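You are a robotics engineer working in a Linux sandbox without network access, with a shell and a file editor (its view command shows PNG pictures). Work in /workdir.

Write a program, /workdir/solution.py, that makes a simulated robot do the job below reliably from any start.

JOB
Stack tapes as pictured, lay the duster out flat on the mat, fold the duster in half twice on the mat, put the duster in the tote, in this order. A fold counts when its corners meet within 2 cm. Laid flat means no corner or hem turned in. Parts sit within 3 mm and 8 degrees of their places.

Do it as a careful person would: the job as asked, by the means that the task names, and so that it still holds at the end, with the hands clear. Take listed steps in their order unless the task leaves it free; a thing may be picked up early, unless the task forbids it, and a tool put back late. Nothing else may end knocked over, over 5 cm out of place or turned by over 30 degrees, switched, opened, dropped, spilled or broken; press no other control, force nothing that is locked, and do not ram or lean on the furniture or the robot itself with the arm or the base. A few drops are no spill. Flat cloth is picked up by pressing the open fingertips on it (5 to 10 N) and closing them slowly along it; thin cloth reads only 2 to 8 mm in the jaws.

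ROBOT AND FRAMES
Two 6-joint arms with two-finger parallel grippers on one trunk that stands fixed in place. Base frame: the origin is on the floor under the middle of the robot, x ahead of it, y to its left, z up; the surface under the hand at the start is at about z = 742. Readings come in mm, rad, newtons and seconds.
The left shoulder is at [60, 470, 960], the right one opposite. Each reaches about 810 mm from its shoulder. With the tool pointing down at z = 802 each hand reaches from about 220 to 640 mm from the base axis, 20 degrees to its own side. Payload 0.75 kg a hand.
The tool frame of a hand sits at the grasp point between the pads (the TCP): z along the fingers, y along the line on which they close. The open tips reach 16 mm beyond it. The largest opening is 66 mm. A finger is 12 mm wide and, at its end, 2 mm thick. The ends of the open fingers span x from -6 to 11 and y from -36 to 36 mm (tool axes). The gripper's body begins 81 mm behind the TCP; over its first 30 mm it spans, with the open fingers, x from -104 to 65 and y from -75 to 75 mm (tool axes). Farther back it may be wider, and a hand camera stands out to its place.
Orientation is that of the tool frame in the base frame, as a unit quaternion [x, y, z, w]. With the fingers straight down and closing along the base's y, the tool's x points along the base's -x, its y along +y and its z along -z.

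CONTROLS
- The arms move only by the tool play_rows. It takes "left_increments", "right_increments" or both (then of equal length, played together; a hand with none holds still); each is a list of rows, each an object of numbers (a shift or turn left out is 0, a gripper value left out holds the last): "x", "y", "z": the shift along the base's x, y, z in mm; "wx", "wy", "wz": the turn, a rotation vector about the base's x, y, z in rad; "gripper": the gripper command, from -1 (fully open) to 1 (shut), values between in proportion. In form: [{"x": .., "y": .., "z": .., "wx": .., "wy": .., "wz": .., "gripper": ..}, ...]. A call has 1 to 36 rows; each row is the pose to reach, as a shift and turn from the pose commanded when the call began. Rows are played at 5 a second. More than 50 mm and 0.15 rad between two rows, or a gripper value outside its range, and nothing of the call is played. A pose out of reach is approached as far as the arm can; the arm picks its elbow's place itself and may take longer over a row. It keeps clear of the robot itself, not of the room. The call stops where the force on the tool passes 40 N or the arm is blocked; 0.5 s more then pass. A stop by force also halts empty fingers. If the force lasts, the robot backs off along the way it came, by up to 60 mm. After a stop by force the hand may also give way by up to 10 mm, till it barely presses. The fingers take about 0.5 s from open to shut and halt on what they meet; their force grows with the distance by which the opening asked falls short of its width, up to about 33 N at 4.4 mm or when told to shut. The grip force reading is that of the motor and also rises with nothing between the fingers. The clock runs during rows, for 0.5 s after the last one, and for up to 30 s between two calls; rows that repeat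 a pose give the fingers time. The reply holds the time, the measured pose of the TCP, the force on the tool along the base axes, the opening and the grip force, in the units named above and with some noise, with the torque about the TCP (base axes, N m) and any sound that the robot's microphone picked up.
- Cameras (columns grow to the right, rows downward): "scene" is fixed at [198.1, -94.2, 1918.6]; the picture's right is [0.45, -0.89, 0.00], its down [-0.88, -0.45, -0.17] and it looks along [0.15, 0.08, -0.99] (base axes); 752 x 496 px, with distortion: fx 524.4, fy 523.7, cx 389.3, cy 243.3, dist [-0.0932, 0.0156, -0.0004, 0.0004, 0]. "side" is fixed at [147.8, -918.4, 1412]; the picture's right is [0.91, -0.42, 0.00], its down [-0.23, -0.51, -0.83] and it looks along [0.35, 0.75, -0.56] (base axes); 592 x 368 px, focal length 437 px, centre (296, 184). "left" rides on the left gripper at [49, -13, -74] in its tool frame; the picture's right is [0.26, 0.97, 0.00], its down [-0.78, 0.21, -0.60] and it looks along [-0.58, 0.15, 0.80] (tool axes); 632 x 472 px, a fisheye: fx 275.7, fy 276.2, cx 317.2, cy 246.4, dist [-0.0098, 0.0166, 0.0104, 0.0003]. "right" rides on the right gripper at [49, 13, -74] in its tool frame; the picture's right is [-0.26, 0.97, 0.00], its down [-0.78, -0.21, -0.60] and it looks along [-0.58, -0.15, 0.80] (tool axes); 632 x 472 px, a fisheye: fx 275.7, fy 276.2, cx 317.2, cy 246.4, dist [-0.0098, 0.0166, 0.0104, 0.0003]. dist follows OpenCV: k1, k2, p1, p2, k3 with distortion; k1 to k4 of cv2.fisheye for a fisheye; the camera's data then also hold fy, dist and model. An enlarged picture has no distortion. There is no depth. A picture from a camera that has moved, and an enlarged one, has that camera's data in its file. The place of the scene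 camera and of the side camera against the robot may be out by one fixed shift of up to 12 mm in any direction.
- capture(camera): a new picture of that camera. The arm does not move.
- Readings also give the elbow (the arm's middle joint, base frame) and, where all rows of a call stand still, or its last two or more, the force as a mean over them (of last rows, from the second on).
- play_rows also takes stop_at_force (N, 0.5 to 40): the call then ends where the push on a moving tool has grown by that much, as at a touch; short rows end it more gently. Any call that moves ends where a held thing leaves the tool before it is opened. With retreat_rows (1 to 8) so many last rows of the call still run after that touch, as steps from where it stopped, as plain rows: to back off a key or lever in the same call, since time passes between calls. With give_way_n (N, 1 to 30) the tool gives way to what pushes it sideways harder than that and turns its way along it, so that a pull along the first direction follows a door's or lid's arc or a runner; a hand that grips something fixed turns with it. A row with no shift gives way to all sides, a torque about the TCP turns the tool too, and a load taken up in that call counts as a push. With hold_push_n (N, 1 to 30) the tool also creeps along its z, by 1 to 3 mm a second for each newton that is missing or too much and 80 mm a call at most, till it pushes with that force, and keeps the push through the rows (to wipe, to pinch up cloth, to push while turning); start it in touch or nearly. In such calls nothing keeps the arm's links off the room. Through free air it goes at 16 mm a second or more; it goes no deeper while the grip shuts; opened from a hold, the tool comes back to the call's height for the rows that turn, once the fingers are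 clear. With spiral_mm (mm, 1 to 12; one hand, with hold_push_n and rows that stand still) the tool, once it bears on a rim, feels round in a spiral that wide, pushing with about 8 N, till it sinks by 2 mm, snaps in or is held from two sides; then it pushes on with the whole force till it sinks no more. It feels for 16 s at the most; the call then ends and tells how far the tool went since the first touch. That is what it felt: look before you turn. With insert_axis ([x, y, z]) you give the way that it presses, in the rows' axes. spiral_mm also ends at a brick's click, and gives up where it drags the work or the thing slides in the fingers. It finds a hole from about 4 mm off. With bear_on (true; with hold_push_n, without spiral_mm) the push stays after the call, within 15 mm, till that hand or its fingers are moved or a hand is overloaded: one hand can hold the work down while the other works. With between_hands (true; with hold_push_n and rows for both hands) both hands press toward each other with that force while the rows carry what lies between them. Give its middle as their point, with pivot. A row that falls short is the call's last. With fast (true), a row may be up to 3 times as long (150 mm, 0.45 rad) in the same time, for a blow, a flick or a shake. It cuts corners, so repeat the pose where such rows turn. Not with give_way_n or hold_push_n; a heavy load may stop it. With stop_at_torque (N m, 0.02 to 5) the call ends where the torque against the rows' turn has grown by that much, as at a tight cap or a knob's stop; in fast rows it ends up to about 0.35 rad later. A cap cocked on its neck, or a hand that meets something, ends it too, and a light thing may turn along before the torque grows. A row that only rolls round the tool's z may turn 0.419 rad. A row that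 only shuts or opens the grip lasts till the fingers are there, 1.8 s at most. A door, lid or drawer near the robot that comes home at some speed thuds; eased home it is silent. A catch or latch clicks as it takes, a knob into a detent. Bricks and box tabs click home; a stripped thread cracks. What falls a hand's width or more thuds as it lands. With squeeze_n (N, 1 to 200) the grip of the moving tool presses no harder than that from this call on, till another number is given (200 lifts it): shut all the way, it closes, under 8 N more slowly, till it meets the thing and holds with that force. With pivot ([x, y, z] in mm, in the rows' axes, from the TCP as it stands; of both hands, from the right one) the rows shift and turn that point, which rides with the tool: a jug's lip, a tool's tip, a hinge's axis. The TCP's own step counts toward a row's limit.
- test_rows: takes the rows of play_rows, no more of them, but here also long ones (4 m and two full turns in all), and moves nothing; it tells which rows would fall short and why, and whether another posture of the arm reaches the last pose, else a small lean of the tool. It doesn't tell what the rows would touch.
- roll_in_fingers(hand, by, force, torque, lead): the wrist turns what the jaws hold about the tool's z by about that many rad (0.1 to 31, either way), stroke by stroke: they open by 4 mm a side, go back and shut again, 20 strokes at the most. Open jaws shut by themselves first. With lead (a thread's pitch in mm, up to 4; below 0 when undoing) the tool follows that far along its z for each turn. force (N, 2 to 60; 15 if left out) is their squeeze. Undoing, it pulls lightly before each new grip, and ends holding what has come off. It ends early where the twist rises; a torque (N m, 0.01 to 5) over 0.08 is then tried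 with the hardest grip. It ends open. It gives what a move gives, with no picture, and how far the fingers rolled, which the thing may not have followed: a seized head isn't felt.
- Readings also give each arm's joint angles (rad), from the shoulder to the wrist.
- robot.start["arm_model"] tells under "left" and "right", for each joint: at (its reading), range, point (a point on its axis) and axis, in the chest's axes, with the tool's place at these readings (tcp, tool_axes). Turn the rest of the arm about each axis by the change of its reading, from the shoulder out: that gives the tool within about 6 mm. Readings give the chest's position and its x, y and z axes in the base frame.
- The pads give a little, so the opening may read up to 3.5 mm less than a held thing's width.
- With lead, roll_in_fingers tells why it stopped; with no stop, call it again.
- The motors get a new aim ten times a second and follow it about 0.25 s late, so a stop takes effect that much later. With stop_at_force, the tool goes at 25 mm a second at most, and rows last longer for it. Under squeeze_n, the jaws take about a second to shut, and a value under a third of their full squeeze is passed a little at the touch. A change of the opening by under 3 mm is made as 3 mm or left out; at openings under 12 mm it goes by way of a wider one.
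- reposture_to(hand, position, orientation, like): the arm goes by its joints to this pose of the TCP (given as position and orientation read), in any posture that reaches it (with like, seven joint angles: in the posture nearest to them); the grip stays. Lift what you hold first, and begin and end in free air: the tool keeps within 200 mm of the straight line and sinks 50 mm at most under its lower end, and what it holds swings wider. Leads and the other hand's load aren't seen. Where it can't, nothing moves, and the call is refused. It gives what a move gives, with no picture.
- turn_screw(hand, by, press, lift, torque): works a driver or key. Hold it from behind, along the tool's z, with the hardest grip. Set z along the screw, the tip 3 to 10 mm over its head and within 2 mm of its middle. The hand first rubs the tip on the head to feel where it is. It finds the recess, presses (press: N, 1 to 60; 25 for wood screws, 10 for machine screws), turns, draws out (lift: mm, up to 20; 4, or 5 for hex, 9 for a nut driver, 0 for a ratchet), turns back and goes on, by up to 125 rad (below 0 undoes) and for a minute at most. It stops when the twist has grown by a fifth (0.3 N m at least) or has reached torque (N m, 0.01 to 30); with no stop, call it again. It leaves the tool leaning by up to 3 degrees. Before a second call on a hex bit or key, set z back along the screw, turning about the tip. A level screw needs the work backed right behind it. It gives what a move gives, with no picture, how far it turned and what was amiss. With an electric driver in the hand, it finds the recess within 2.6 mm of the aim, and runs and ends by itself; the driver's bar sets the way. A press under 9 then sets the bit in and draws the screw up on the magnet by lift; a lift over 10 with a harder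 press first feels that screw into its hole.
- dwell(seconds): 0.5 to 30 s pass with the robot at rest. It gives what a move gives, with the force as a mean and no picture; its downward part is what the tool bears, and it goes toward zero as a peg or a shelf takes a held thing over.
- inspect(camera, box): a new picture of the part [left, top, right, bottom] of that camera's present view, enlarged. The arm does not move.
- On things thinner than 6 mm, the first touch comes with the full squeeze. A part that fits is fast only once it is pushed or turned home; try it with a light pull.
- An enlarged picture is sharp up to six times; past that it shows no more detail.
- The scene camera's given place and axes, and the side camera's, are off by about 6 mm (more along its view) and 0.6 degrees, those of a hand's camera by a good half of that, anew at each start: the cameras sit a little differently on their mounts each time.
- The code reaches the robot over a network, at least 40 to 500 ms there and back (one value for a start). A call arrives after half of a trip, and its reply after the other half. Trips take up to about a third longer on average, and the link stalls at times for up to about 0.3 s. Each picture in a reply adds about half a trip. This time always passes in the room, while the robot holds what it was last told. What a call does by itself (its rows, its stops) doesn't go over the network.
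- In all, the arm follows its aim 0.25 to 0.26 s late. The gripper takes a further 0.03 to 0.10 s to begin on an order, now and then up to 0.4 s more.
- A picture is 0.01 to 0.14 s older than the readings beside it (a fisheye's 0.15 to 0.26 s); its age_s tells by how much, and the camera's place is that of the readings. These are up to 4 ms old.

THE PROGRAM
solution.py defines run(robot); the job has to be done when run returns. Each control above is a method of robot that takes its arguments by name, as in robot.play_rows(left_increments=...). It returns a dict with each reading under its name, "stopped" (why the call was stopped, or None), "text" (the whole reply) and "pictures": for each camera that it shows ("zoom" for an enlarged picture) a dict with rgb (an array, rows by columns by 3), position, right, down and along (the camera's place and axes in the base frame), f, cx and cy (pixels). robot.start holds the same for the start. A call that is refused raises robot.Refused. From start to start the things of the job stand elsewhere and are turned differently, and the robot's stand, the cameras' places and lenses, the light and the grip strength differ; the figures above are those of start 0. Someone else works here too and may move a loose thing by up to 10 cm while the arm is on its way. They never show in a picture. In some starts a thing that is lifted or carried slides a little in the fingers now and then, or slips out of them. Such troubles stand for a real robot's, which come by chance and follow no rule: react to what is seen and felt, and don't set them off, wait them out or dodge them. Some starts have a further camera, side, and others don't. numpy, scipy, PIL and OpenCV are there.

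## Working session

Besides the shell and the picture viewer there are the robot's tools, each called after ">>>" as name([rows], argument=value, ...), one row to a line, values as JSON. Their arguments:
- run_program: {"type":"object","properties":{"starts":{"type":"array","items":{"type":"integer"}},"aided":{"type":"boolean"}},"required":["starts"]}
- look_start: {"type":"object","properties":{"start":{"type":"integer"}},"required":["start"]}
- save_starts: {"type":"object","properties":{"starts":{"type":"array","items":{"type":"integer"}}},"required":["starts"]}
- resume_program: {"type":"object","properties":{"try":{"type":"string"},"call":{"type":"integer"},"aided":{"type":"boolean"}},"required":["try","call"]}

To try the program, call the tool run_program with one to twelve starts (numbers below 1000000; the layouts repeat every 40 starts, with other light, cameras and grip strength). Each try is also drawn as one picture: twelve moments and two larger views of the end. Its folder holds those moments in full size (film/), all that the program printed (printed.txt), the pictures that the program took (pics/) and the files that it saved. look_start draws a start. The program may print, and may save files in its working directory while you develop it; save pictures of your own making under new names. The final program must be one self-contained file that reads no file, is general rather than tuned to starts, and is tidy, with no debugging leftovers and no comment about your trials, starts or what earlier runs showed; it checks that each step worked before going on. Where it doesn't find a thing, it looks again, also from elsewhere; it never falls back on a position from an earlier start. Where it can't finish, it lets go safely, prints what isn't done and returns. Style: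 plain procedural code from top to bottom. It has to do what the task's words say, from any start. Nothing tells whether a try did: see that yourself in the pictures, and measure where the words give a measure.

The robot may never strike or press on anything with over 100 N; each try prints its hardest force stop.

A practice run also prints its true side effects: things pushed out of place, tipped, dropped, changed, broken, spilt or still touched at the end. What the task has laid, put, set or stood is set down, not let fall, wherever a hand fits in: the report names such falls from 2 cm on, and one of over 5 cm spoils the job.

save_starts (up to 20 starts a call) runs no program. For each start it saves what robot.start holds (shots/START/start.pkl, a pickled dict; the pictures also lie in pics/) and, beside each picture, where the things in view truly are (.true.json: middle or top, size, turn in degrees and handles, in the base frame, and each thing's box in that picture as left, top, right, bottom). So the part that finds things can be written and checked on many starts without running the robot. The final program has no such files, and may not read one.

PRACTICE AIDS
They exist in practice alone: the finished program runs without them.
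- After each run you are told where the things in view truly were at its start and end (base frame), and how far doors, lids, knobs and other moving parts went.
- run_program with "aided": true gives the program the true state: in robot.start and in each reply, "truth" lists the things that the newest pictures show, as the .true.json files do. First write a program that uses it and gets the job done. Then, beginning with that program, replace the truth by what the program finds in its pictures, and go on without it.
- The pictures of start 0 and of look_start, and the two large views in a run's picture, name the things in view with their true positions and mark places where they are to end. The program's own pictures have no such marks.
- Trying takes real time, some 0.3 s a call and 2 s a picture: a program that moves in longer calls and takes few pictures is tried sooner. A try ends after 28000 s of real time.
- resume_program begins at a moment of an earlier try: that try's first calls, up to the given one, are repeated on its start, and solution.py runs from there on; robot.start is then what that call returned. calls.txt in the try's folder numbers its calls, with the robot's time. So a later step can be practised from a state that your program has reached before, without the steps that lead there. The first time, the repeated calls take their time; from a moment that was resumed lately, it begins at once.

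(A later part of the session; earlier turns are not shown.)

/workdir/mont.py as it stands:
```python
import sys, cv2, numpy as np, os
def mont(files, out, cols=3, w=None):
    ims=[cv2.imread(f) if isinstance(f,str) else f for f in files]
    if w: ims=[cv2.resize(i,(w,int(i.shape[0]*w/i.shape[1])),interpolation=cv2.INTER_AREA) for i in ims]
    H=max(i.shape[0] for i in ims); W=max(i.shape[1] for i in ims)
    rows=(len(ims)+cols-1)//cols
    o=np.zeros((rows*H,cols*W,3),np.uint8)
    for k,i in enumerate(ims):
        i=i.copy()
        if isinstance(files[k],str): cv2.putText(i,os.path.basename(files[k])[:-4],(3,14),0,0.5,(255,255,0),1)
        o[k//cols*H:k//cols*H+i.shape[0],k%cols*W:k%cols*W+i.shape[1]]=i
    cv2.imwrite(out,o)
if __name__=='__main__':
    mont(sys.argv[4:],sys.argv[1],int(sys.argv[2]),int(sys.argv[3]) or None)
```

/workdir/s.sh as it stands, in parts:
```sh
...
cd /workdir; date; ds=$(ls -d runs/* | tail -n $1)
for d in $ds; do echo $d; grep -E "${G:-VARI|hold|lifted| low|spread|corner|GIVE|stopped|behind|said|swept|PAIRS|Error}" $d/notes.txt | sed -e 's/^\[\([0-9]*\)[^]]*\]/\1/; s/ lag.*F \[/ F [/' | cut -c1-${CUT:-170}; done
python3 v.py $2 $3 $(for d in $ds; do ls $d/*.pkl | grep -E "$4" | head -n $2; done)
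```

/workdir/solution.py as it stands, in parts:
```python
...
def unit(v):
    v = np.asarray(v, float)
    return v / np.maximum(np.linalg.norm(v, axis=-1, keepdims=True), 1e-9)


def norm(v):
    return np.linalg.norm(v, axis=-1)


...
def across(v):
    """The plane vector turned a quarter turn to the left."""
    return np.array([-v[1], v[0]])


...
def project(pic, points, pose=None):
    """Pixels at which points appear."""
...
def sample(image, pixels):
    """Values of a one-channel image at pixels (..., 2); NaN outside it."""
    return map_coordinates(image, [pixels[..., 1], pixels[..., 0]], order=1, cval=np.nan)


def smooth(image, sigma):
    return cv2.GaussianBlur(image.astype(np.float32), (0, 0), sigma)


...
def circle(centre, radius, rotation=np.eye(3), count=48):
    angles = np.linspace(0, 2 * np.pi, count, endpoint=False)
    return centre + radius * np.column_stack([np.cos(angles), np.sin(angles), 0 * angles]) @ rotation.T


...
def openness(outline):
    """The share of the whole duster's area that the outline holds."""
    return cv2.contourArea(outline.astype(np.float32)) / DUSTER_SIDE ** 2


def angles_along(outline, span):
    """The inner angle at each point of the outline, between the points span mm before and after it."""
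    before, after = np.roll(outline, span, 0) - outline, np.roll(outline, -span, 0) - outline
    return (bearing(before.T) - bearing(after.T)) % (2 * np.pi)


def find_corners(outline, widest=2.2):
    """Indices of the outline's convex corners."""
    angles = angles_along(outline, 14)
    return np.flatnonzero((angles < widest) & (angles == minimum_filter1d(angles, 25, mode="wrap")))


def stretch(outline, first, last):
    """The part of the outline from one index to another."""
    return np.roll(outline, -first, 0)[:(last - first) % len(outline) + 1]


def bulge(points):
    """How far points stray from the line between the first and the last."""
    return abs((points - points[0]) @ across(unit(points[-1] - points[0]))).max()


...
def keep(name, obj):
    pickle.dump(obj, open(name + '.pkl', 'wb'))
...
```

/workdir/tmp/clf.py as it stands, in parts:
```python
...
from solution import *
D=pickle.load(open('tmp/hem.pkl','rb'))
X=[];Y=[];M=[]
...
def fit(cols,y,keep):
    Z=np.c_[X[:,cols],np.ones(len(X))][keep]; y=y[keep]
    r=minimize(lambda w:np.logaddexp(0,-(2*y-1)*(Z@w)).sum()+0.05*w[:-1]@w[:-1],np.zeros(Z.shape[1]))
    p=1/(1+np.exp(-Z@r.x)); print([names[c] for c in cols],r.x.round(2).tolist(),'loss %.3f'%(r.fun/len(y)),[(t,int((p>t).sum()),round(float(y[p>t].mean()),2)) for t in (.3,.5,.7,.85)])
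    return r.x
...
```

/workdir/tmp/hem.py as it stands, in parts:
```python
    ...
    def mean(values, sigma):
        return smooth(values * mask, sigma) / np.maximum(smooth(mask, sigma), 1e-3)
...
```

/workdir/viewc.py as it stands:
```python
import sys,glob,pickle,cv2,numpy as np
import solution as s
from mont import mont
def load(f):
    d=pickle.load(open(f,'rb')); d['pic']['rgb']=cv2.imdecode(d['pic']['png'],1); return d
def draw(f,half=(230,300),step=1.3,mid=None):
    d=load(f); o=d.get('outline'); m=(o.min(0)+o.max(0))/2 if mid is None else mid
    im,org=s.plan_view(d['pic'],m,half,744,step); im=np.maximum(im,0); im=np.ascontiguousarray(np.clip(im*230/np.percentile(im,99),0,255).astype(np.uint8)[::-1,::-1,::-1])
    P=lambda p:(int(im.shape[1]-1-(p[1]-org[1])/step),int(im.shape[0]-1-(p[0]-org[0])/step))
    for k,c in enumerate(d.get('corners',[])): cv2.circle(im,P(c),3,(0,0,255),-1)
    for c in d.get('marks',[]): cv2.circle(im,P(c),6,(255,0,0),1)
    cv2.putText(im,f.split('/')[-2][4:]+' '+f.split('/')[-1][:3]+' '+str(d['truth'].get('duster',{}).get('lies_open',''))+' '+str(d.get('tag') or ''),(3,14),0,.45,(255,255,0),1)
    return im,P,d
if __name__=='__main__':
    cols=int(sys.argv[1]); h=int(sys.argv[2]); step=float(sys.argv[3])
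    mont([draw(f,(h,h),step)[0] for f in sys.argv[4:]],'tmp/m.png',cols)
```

View /workdir/tmp/m.png

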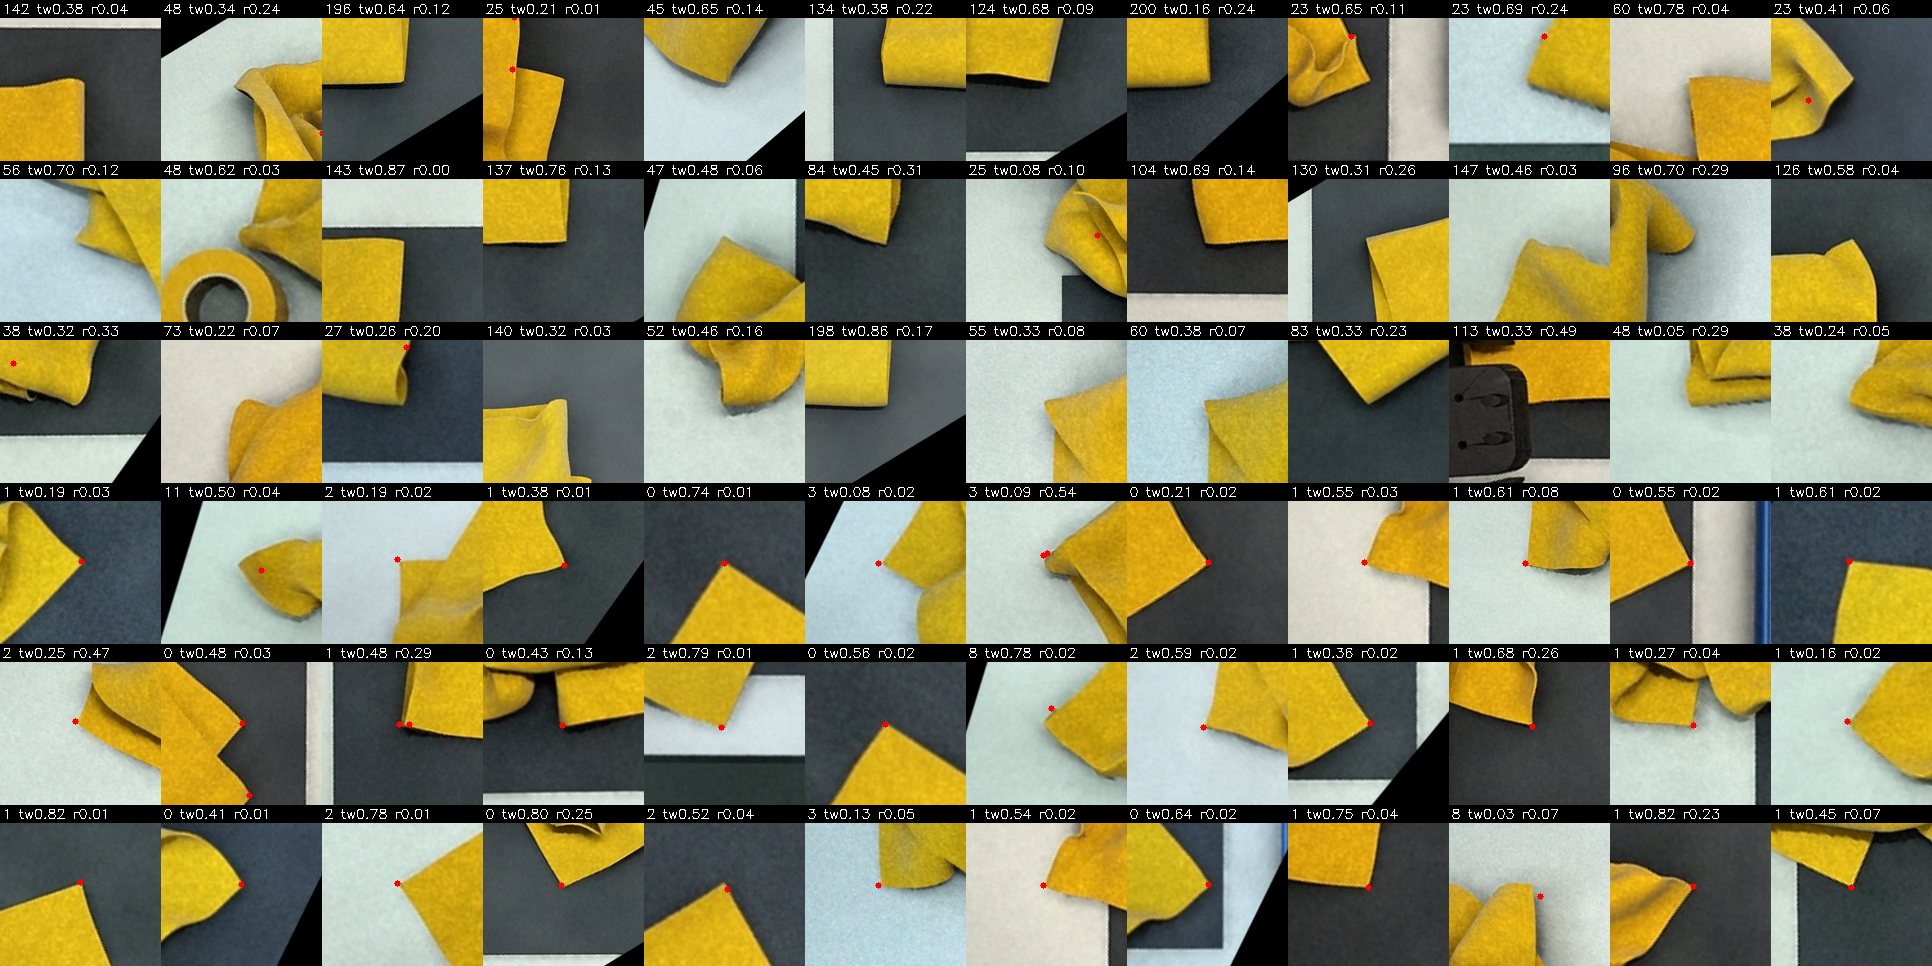

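```bash
cd /workdir && cat > tmp/rim.py <<'E'
import sys; sys.path.insert(0,'.')
from viewc import *
from solution import *
D=pickle.load(open('tmp/hem.pkl','rb'))
for d in D:
    pic=load(d['f'])['pic']; o=d['o']
    inward=across(unit(np.roll(o,-6,0)-np.roll(o,6,0)).T).T
    pts=o[:,None]+np.arange(1,21)[None,:,None]*inward[:,None]
    px=project(pic,np.c_[pts.reshape(-1,2),np.full(pts.size//2,744.)]).reshape(*pts.shape)
    d['prof']=np.stack([np.nan_to_num(sample(pic['rgb'][...,k].astype(np.float32),px)) for k in range(3)],-1).astype(np.float32)
    for k in ('R','rel'): d.pop(k,None)
pickle.dump(D,open('tmp/hem.pkl','wb'))
E
python3 tmp/rim.py; cat > tmp/clf2.py <<'E'
import sys; sys.path.insert(0,'.')
from viewc import *
from solution import *
from scipy.ndimage import uniform_filter1d as uf
D=pickle.load(open('tmp/hem.pkl','rb'))
X=[];Y=[];seen=set()
for d in D:
    o=d['o']; n=len(o); key=(round(o[:,0].mean()),round(o[:,1].mean()),n//10)
    if key in seen or openness(o)>0.9: continue
    seen.add(key)
    A={k:angles_along(o,k) for k in (5,10,20,32)}
    P=uf(d['prof'],17,axis=0,mode='wrap'); L=np.log(P[...,0]+P[...,1]+5); B=P[...,2]/(P[...,0]+5)
    L0=np.median(L[:,8:]); B0=np.median(B[:,8:])
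    for i in find_corners(o,2.3):
        if max(abs(A[10][i]-1.72),abs(A[20][i]-1.64))>0.35: continue
        f={}
        for off in (18,26):
          legs=[(i+off)%n,(i-off)%n]
          for a,b in ((1,10),(2,10),(2,14),(3,14)):
            f['L%d_%d_%d'%(off,a,b)]=np.ptp(L[legs,a:b],axis=1).max()
            f['B%d_%d_%d'%(off,a,b)]=np.ptp(B[legs,a:b],axis=1).max()
          f['Lall%d'%off]=np.ptp(L[legs,2:12]); f['Labs%d'%off]=abs(L[legs,2:12]-L0).max(); f['Babs%d'%off]=(B[legs,3:10].mean(1)-B0).max()+.2
        f['a5']=A[5][i]; f['a10']=abs(A[10][i]-1.72)+.05; f['a20']=abs(A[20][i]-1.64)+.05; f['a32']=abs(A[32][i]-1.62)+.05
        f['bl']=max(bulge(stretch(o,(i+3)%n,(i+28)%n)),bulge(stretch(o,(i-28)%n,(i-3)%n)))+.1
        X.append(list(f.values())); Y.append(np.sort(norm(d['corners'][:,:2]-o[i]))[:2])
X=np.log(np.array(X).clip(1e-3));Y=np.array(Y); names=list(f)
y=(Y[:,0]<12)*1.; keep=((Y[:,0]<12)&(Y[:,1]>30))|(Y[:,0]>20); print(y[keep].sum(),keep.sum())
def fit(cols,pr=False):
    Z=np.c_[X[:,cols],np.ones(len(X))][keep]; yy=y[keep]
    r=minimize(lambda w:np.logaddexp(0,-(2*yy-1)*(Z@w)).sum()+0.01*w[:-1]@w[:-1],np.zeros(Z.shape[1]))
    p=1/(1+np.exp(-Z@r.x))
    if pr: print([names[c] for c in cols],r.x.round(2).tolist(),'loss %.3f'%(r.fun/len(yy)),[(t,int((p>t).sum()),round(float(yy[p>t].mean()),2)) for t in (.3,.5,.7,.85) if (p>t).any()])
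    return r.fun
cols=[]
for _ in range(4):
    cols.append(min((c for c in range(len(names)) if c not in cols),key=lambda c:fit(cols+[c]))); fit(cols,True)
k=names.index('L18_2_10')
for t in (.02,.03,.04,.05,.07,.1): m=keep&(np.exp(X[:,k])<t); print(t,m.sum(),y[m].mean().round(2))
E
python3 tmp/clf2.py
```

```text
329.0 531
['L18_1_10'] [-1.26, -2.69] loss 0.567 [(0.3, 472, 0.65), (0.5, 382, 0.72), (0.7, 248, 0.83), (0.85, 58, 0.86)]
['L18_1_10', 'B26_2_10'] [-0.98, -0.54, -3.65] loss 0.553 [(0.3, 475, 0.65), (0.5, 351, 0.77), (0.7, 243, 0.87), (0.85, 93, 0.86)]
['L18_1_10', 'B26_2_10', 'B26_3_14'] [-1.02, -1.31, 0.89, -3.39] loss 0.539 [(0.3, 468, 0.66), (0.5, 354, 0.78), (0.7, 249, 0.86), (0.85, 106, 0.89)]
['L18_1_10', 'B26_2_10', 'B26_3_14', 'Babs18'] [-1.08, -1.25, 1.21, -2.79, -6.5] loss 0.527 [(0.3, 450, 0.67), (0.5, 355, 0.78), (0.7, 258, 0.86), (0.85, 113, 0.89)]
0.02 23 0.74
0.03 119 0.86
0.04 195 0.87
0.05 251 0.83
0.07 319 0.76
0.1 392 0.71
```

```bash
cd /workdir && cat > tmp/hemv.py <<'E'
import sys; sys.path.insert(0,'.')
from viewc import *
from solution import *
from scipy.ndimage import uniform_filter1d as uf
D={d['f']:d for d in pickle.load(open('tmp/hem.pkl','rb'))}
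ims=[]
for f in [f for s_ in (0,2,6,7) for f in sorted(glob.glob('runs/046_start%d/*_cloth.pkl'%s_))[:6]]:
    im,P,_=draw(f,(150,215),430/330); d=D[f]; o=d['o']
    Pf=uf(d['prof'],21,axis=0,mode='wrap'); rim=np.ptp(np.log(Pf[...,0]+Pf[...,1]+5)[:,1:10],axis=1)
    h=uf(d['c'].imag,15,mode='wrap'); bend=abs(angles_along(o,12)-np.pi)
    for i in range(0,len(o),3):
        if rim[i]<0.045 and bend[i]<0.22: cv2.circle(im,P(o[i]),1,(255,0,0) if abs(h[i])>0.35 else (0,255,0),-1)
    ims.append(im)
mont(ims,'tmp/m.png',6)
E
python3 tmp/hemv.py && echo ok
```

```text
ok
```

View /workdir/tmp/m.png

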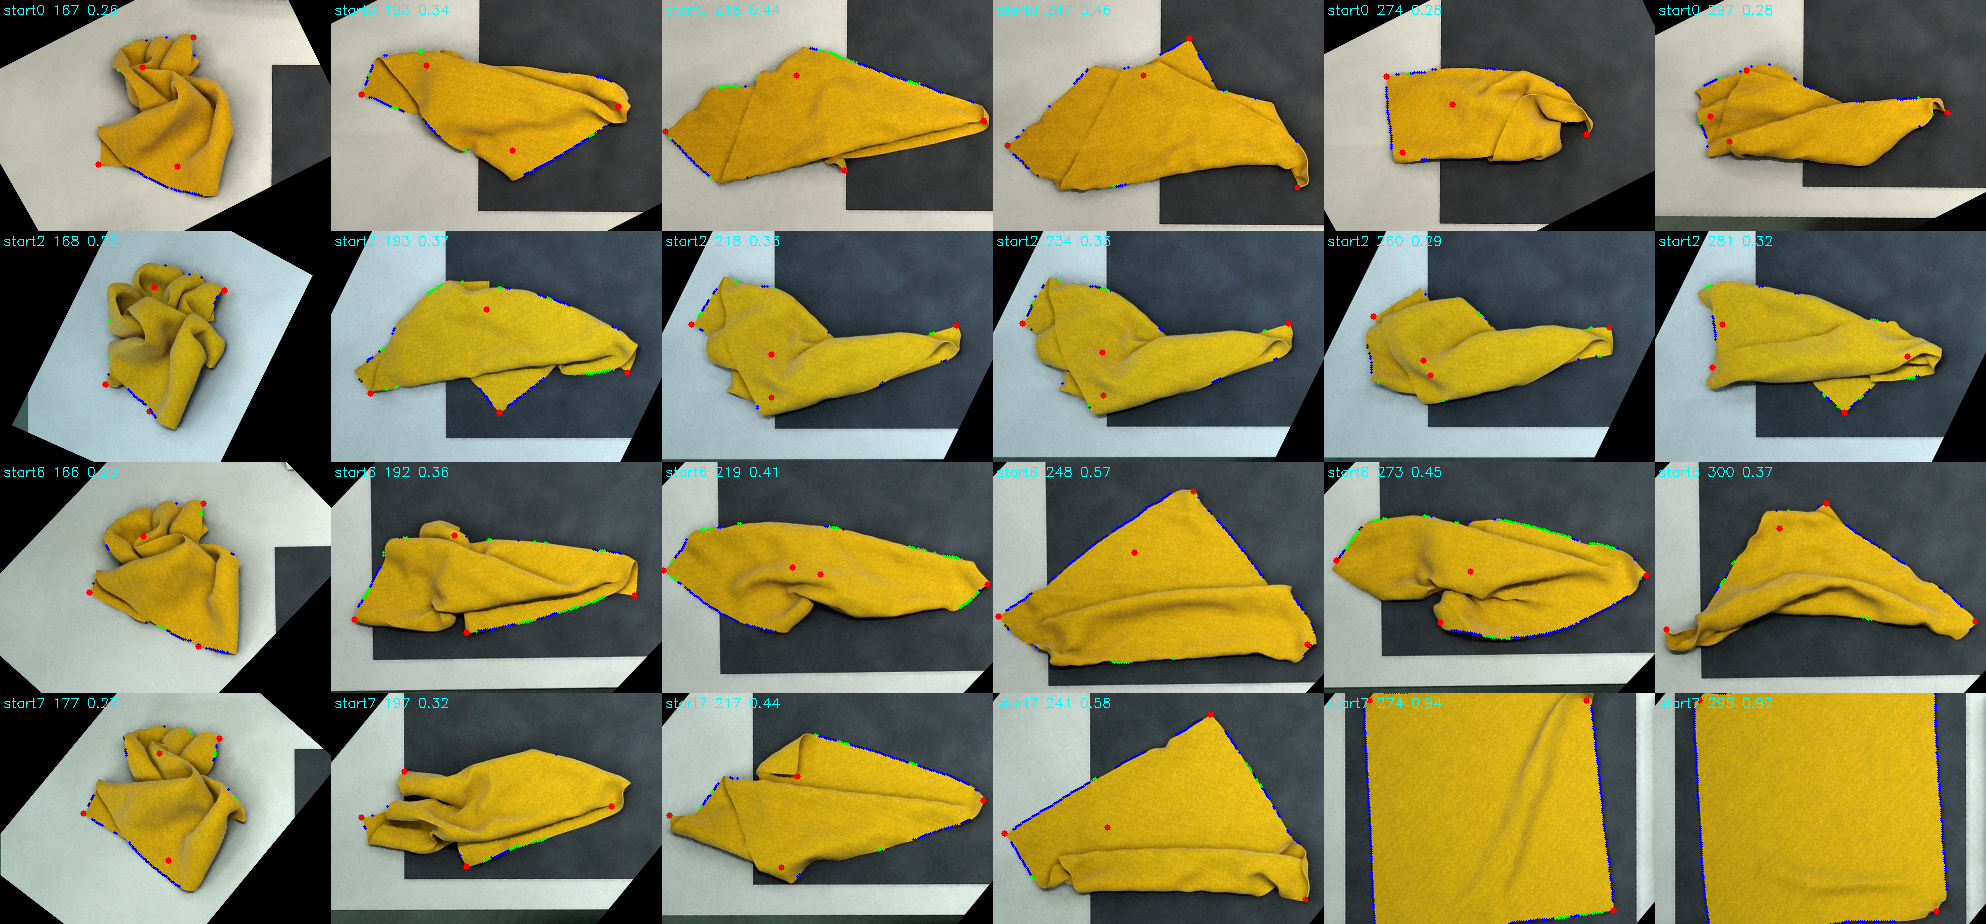

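```bash
cd /workdir && cat > tmp/hs.py <<'E'
import sys; sys.path.insert(0,'.')
from viewc import *
from solution import *
D=pickle.load(open('tmp/hem.pkl','rb'))
def parts(d):
    strip=np.log(d['prof'][:,1:,:2].sum(-1)+5)
    rim=np.ptp(gaussian_filter1d(strip[:,:9],6,axis=0,mode='wrap'),axis=1)
    ripple=(smooth(strip,1)-smooth(strip,3))[:,1:]
    ripple/=np.sqrt(smooth(ripple**2,4)+0.005**2)
    run,depth=np.indices(ripple.shape)
    tw=np.max([abs(gaussian_filter1d((ripple*np.exp(2j*np.pi*(run+k*depth)/13.7)).mean(1),13,mode='wrap')) for k in (-1,1)],0)
    return rim,tw,abs(angles_along(d['o'],12)-np.pi)
if __name__=='__main__':
  q=lambda a:np.percentile(a,[5,25,50,75,95]).round(3).tolist()
  fl=[];ot=[]
  for d in D:
    r=np.array(parts(d)).T
    if openness(d['o'])>.96:
        fl.append(r)
        if '046' in d['f'] or '044' in d['f']: print(d['f'][5:-10],np.median(r,0).round(3).tolist(),end='; ')
    elif openness(d['o'])<.42: ot.append(r)
  print()
  for nm,a in (('flat',np.vstack(fl)),('other',np.vstack(ot))): print(nm,[q(a[:,k]) for k in range(3)])
E
python3 tmp/hs.py | cut -c1-1500
```

```text
044_start12/291 [0.026, 0.196, 0.073]; 044_start12/319 [0.025, 0.19, 0.049]; 044_start6/236 [0.027, 0.206, 0.064]; 046_start17/425 [0.029, 0.183, 0.056]; 046_start3/273 [0.031, 0.174, 0.063]; 046_start3/296 [0.028, 0.166, 0.07]; 046_start3/325 [0.027, 0.198, 0.072]; 046_start4/346 [0.036, 0.22, 0.077]; 046_start7/295 [0.029, 0.199, 0.046]; 046_start8/356 [0.034, 0.211, 0.029]; 
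flat [[0.015, 0.023, 0.031, 0.043, 0.093], [0.085, 0.154, 0.198, 0.243, 0.301], [0.0, 0.003, 0.058, 0.084, 0.522]]
other [[0.019, 0.037, 0.071, 0.154, 0.36], [0.038, 0.072, 0.103, 0.147, 0.229], [0.004, 0.039, 0.101, 0.306, 1.02]]
```

```bash
cd /workdir && for s in 1 3 8 17 4; do grep -E "  span|taut" runs/046_start$s/notes.txt | sed -e 's/^\[[^]]*\] *//; s/span [0-9]* //; s/pull //' | awk '/taut/{print $0; next}{printf "%s(%s,%s) ", $1,$2,$3}' | cut -c1-260; done; grep -n "def on_mat" -A4 src/*.py | head; sed -n 1,30p src/d_calib.py | grep -n "def " 
```

```text
taut 290 away False swing -0.04
178.8(-0.3,0.3) 183.4(-0.1,0.2) 190.1(-0.1,-0.3) 199.5(0.0,-0.1) 209.1(0.0,-0.0) 215.4(-0.2,-0.2) 222.6(-0.0,0.1) 233.0(0.5,-0.3) 238.4(0.3,-0.3) 245.7(0.4,-0.0) 252.8(0.6,0.8) 254.7(0.6,0.9) 258.3(1.3,1.9) taut 256 away True swing 0.97
233.1(0.1,0.4) 240.0(0.1,0.3) 247.4(-0.2,0.1) 255.6(-0.3,0.2) 264.6(0.0,0.6) 271.5(-0.3,0.2) 278.3(-0.3,0.5) 286.6(-0.2,0.4) 296.8(0.7,0.5) taut 295 away False swing -1.49
281.3(-0.1,0.3) 287.7(0.3,0.3) 291.8(0.3,0.7) taut 290 away False swing 0.01
288.7(0.2,0.2) 292.1(-0.1,0.1) taut 290 away False swing 0.01
taut 296 away False swing -0.01
213.1(0.0,0.5) 216.4(0.7,0.3) 223.3(0.5,0.1) 233.1(0.8,0.1) 244.0(-0.1,0.1) 248.8(0.9,-0.0) 257.3(0.9,0.6) 261.7(1.0,0.7) 268.3(1.1,0.6) 272.3(2.1,1.9) taut 270 away True swing 0.92
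271.5(-0.2,-0.1) 274.7(0.2,0.3) 282.2(0.7,0.5) 284.7(1.4,1.0) 287.1(1.8,1.8) taut 285 away False swing -0.10
279.1(-1.0,0.3) 288.6(0.3,0.6) 290.5(0.8,0.9) taut 288 away False swing 1.58
252.0(-0.3,-0.1) 260.2(0.4,-0.1) 263.8(0.2,0.4) 273.6(0.2,-0.1) 284.2(0.6,0.5) 290.4(-0.0,0.3) taut 288 away False swing -1.50
taut 309 away False swing -0.09
160.5(-0.5,0.4) 169.3(0.4,0.7) 175.3(0.3,0.6) 182.9(0.1,0.6) 193.7(0.5,0.7) 199.8(-0.2,0.4) 207.4(0.1,0.7) 218.8(0.2,0.7) 223.5(0.4,0.6) 232.7(0.1,0.7) 241.8(0.5,0.6) 247.7(-0.0,0.6) 254.4(-0.3,0.8) 263.4(0.7,1.5) 265.1(0.9,2.1) taut 263 away True swing 0.82
248.1(0.2,-0.2) 252.2(0.2,0.4) 264.4(0.1,0.5) 270.2(0.3,0.8) 277.3(0.2,0.6) 287.1(0.8,0.6) 292.5(0.2,0.8) taut 290 away False swing 1.56
251.0(-0.1,0.3) 255.6(-0.1,0.9) 265.7(0.5,0.7) 271.6(0.0,0.9) 277.7(0.4,0.8) 284.8(1.2,2.3) taut 283 away True swing 0.05
taut 307 away False swing -0.11
228.0(0.6,0.5) 235.0(-0.3,0.0) 239.8(0.6,0.2) 249.7(1.0,0.0) 258.1(1.2,0.3) 260.9(1.3,0.8) 263.5(2.3,1.2) taut 262 away True swing 1.01
274.7(-0.1,0.4) 282.8(0.8,-0.1) 290.3(0.7,0.4) taut 288 away False swing -0.06
251.2(0.2,0.1) 262.6(0.5,0.3) 266.8(0.7,0.2) 272.6(1.1,0.7) 275.0(1.7,1.3) taut 273 away True swing 0.18
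taut 339 away False swing -0.28
taut 343 away False swing 0.04
197.9(-0.2,0.8) 205.4(-0.4,-0.2) 211.6(0.3,-0.7) 221.8(0.8,0.6) 229.6(0.1,-0.2) 235.1(0.4,-0.7) 244.1(0.5,0.9) 253.3(0.5,-0.4) 258.5(0.4,-0.0) 266.1(0.6,-0.2) 270.3(1.7,0.4) 272.1(2.5,1.5) taut 270 away True swing 0.78
272.5(-0.4,0.0) 276.9(0.5,-0.1) 283.0(0.4,-0.6) 287.9(0.7,0.2) 292.4(1.2,0.8) taut 290 away False swing 0.03
src/d_calib.py:3:def on_mat(x, y):
src/d_calib.py-4-    """The place x ahead of and y to the left of the mat's middle, along the mat's own edges."""
src/d_calib.py-5-    middle, yaw = state["mat"]
src/d_calib.py-6-    return middle + x * heading(yaw) + y * across(heading(yaw))
src/d_calib.py-7-
3:def on_mat(x, y):
9:def mat_outline(mat):
20:def mat_edge(pic, pose, width, mat=None):
25:    def strength(lines):
```

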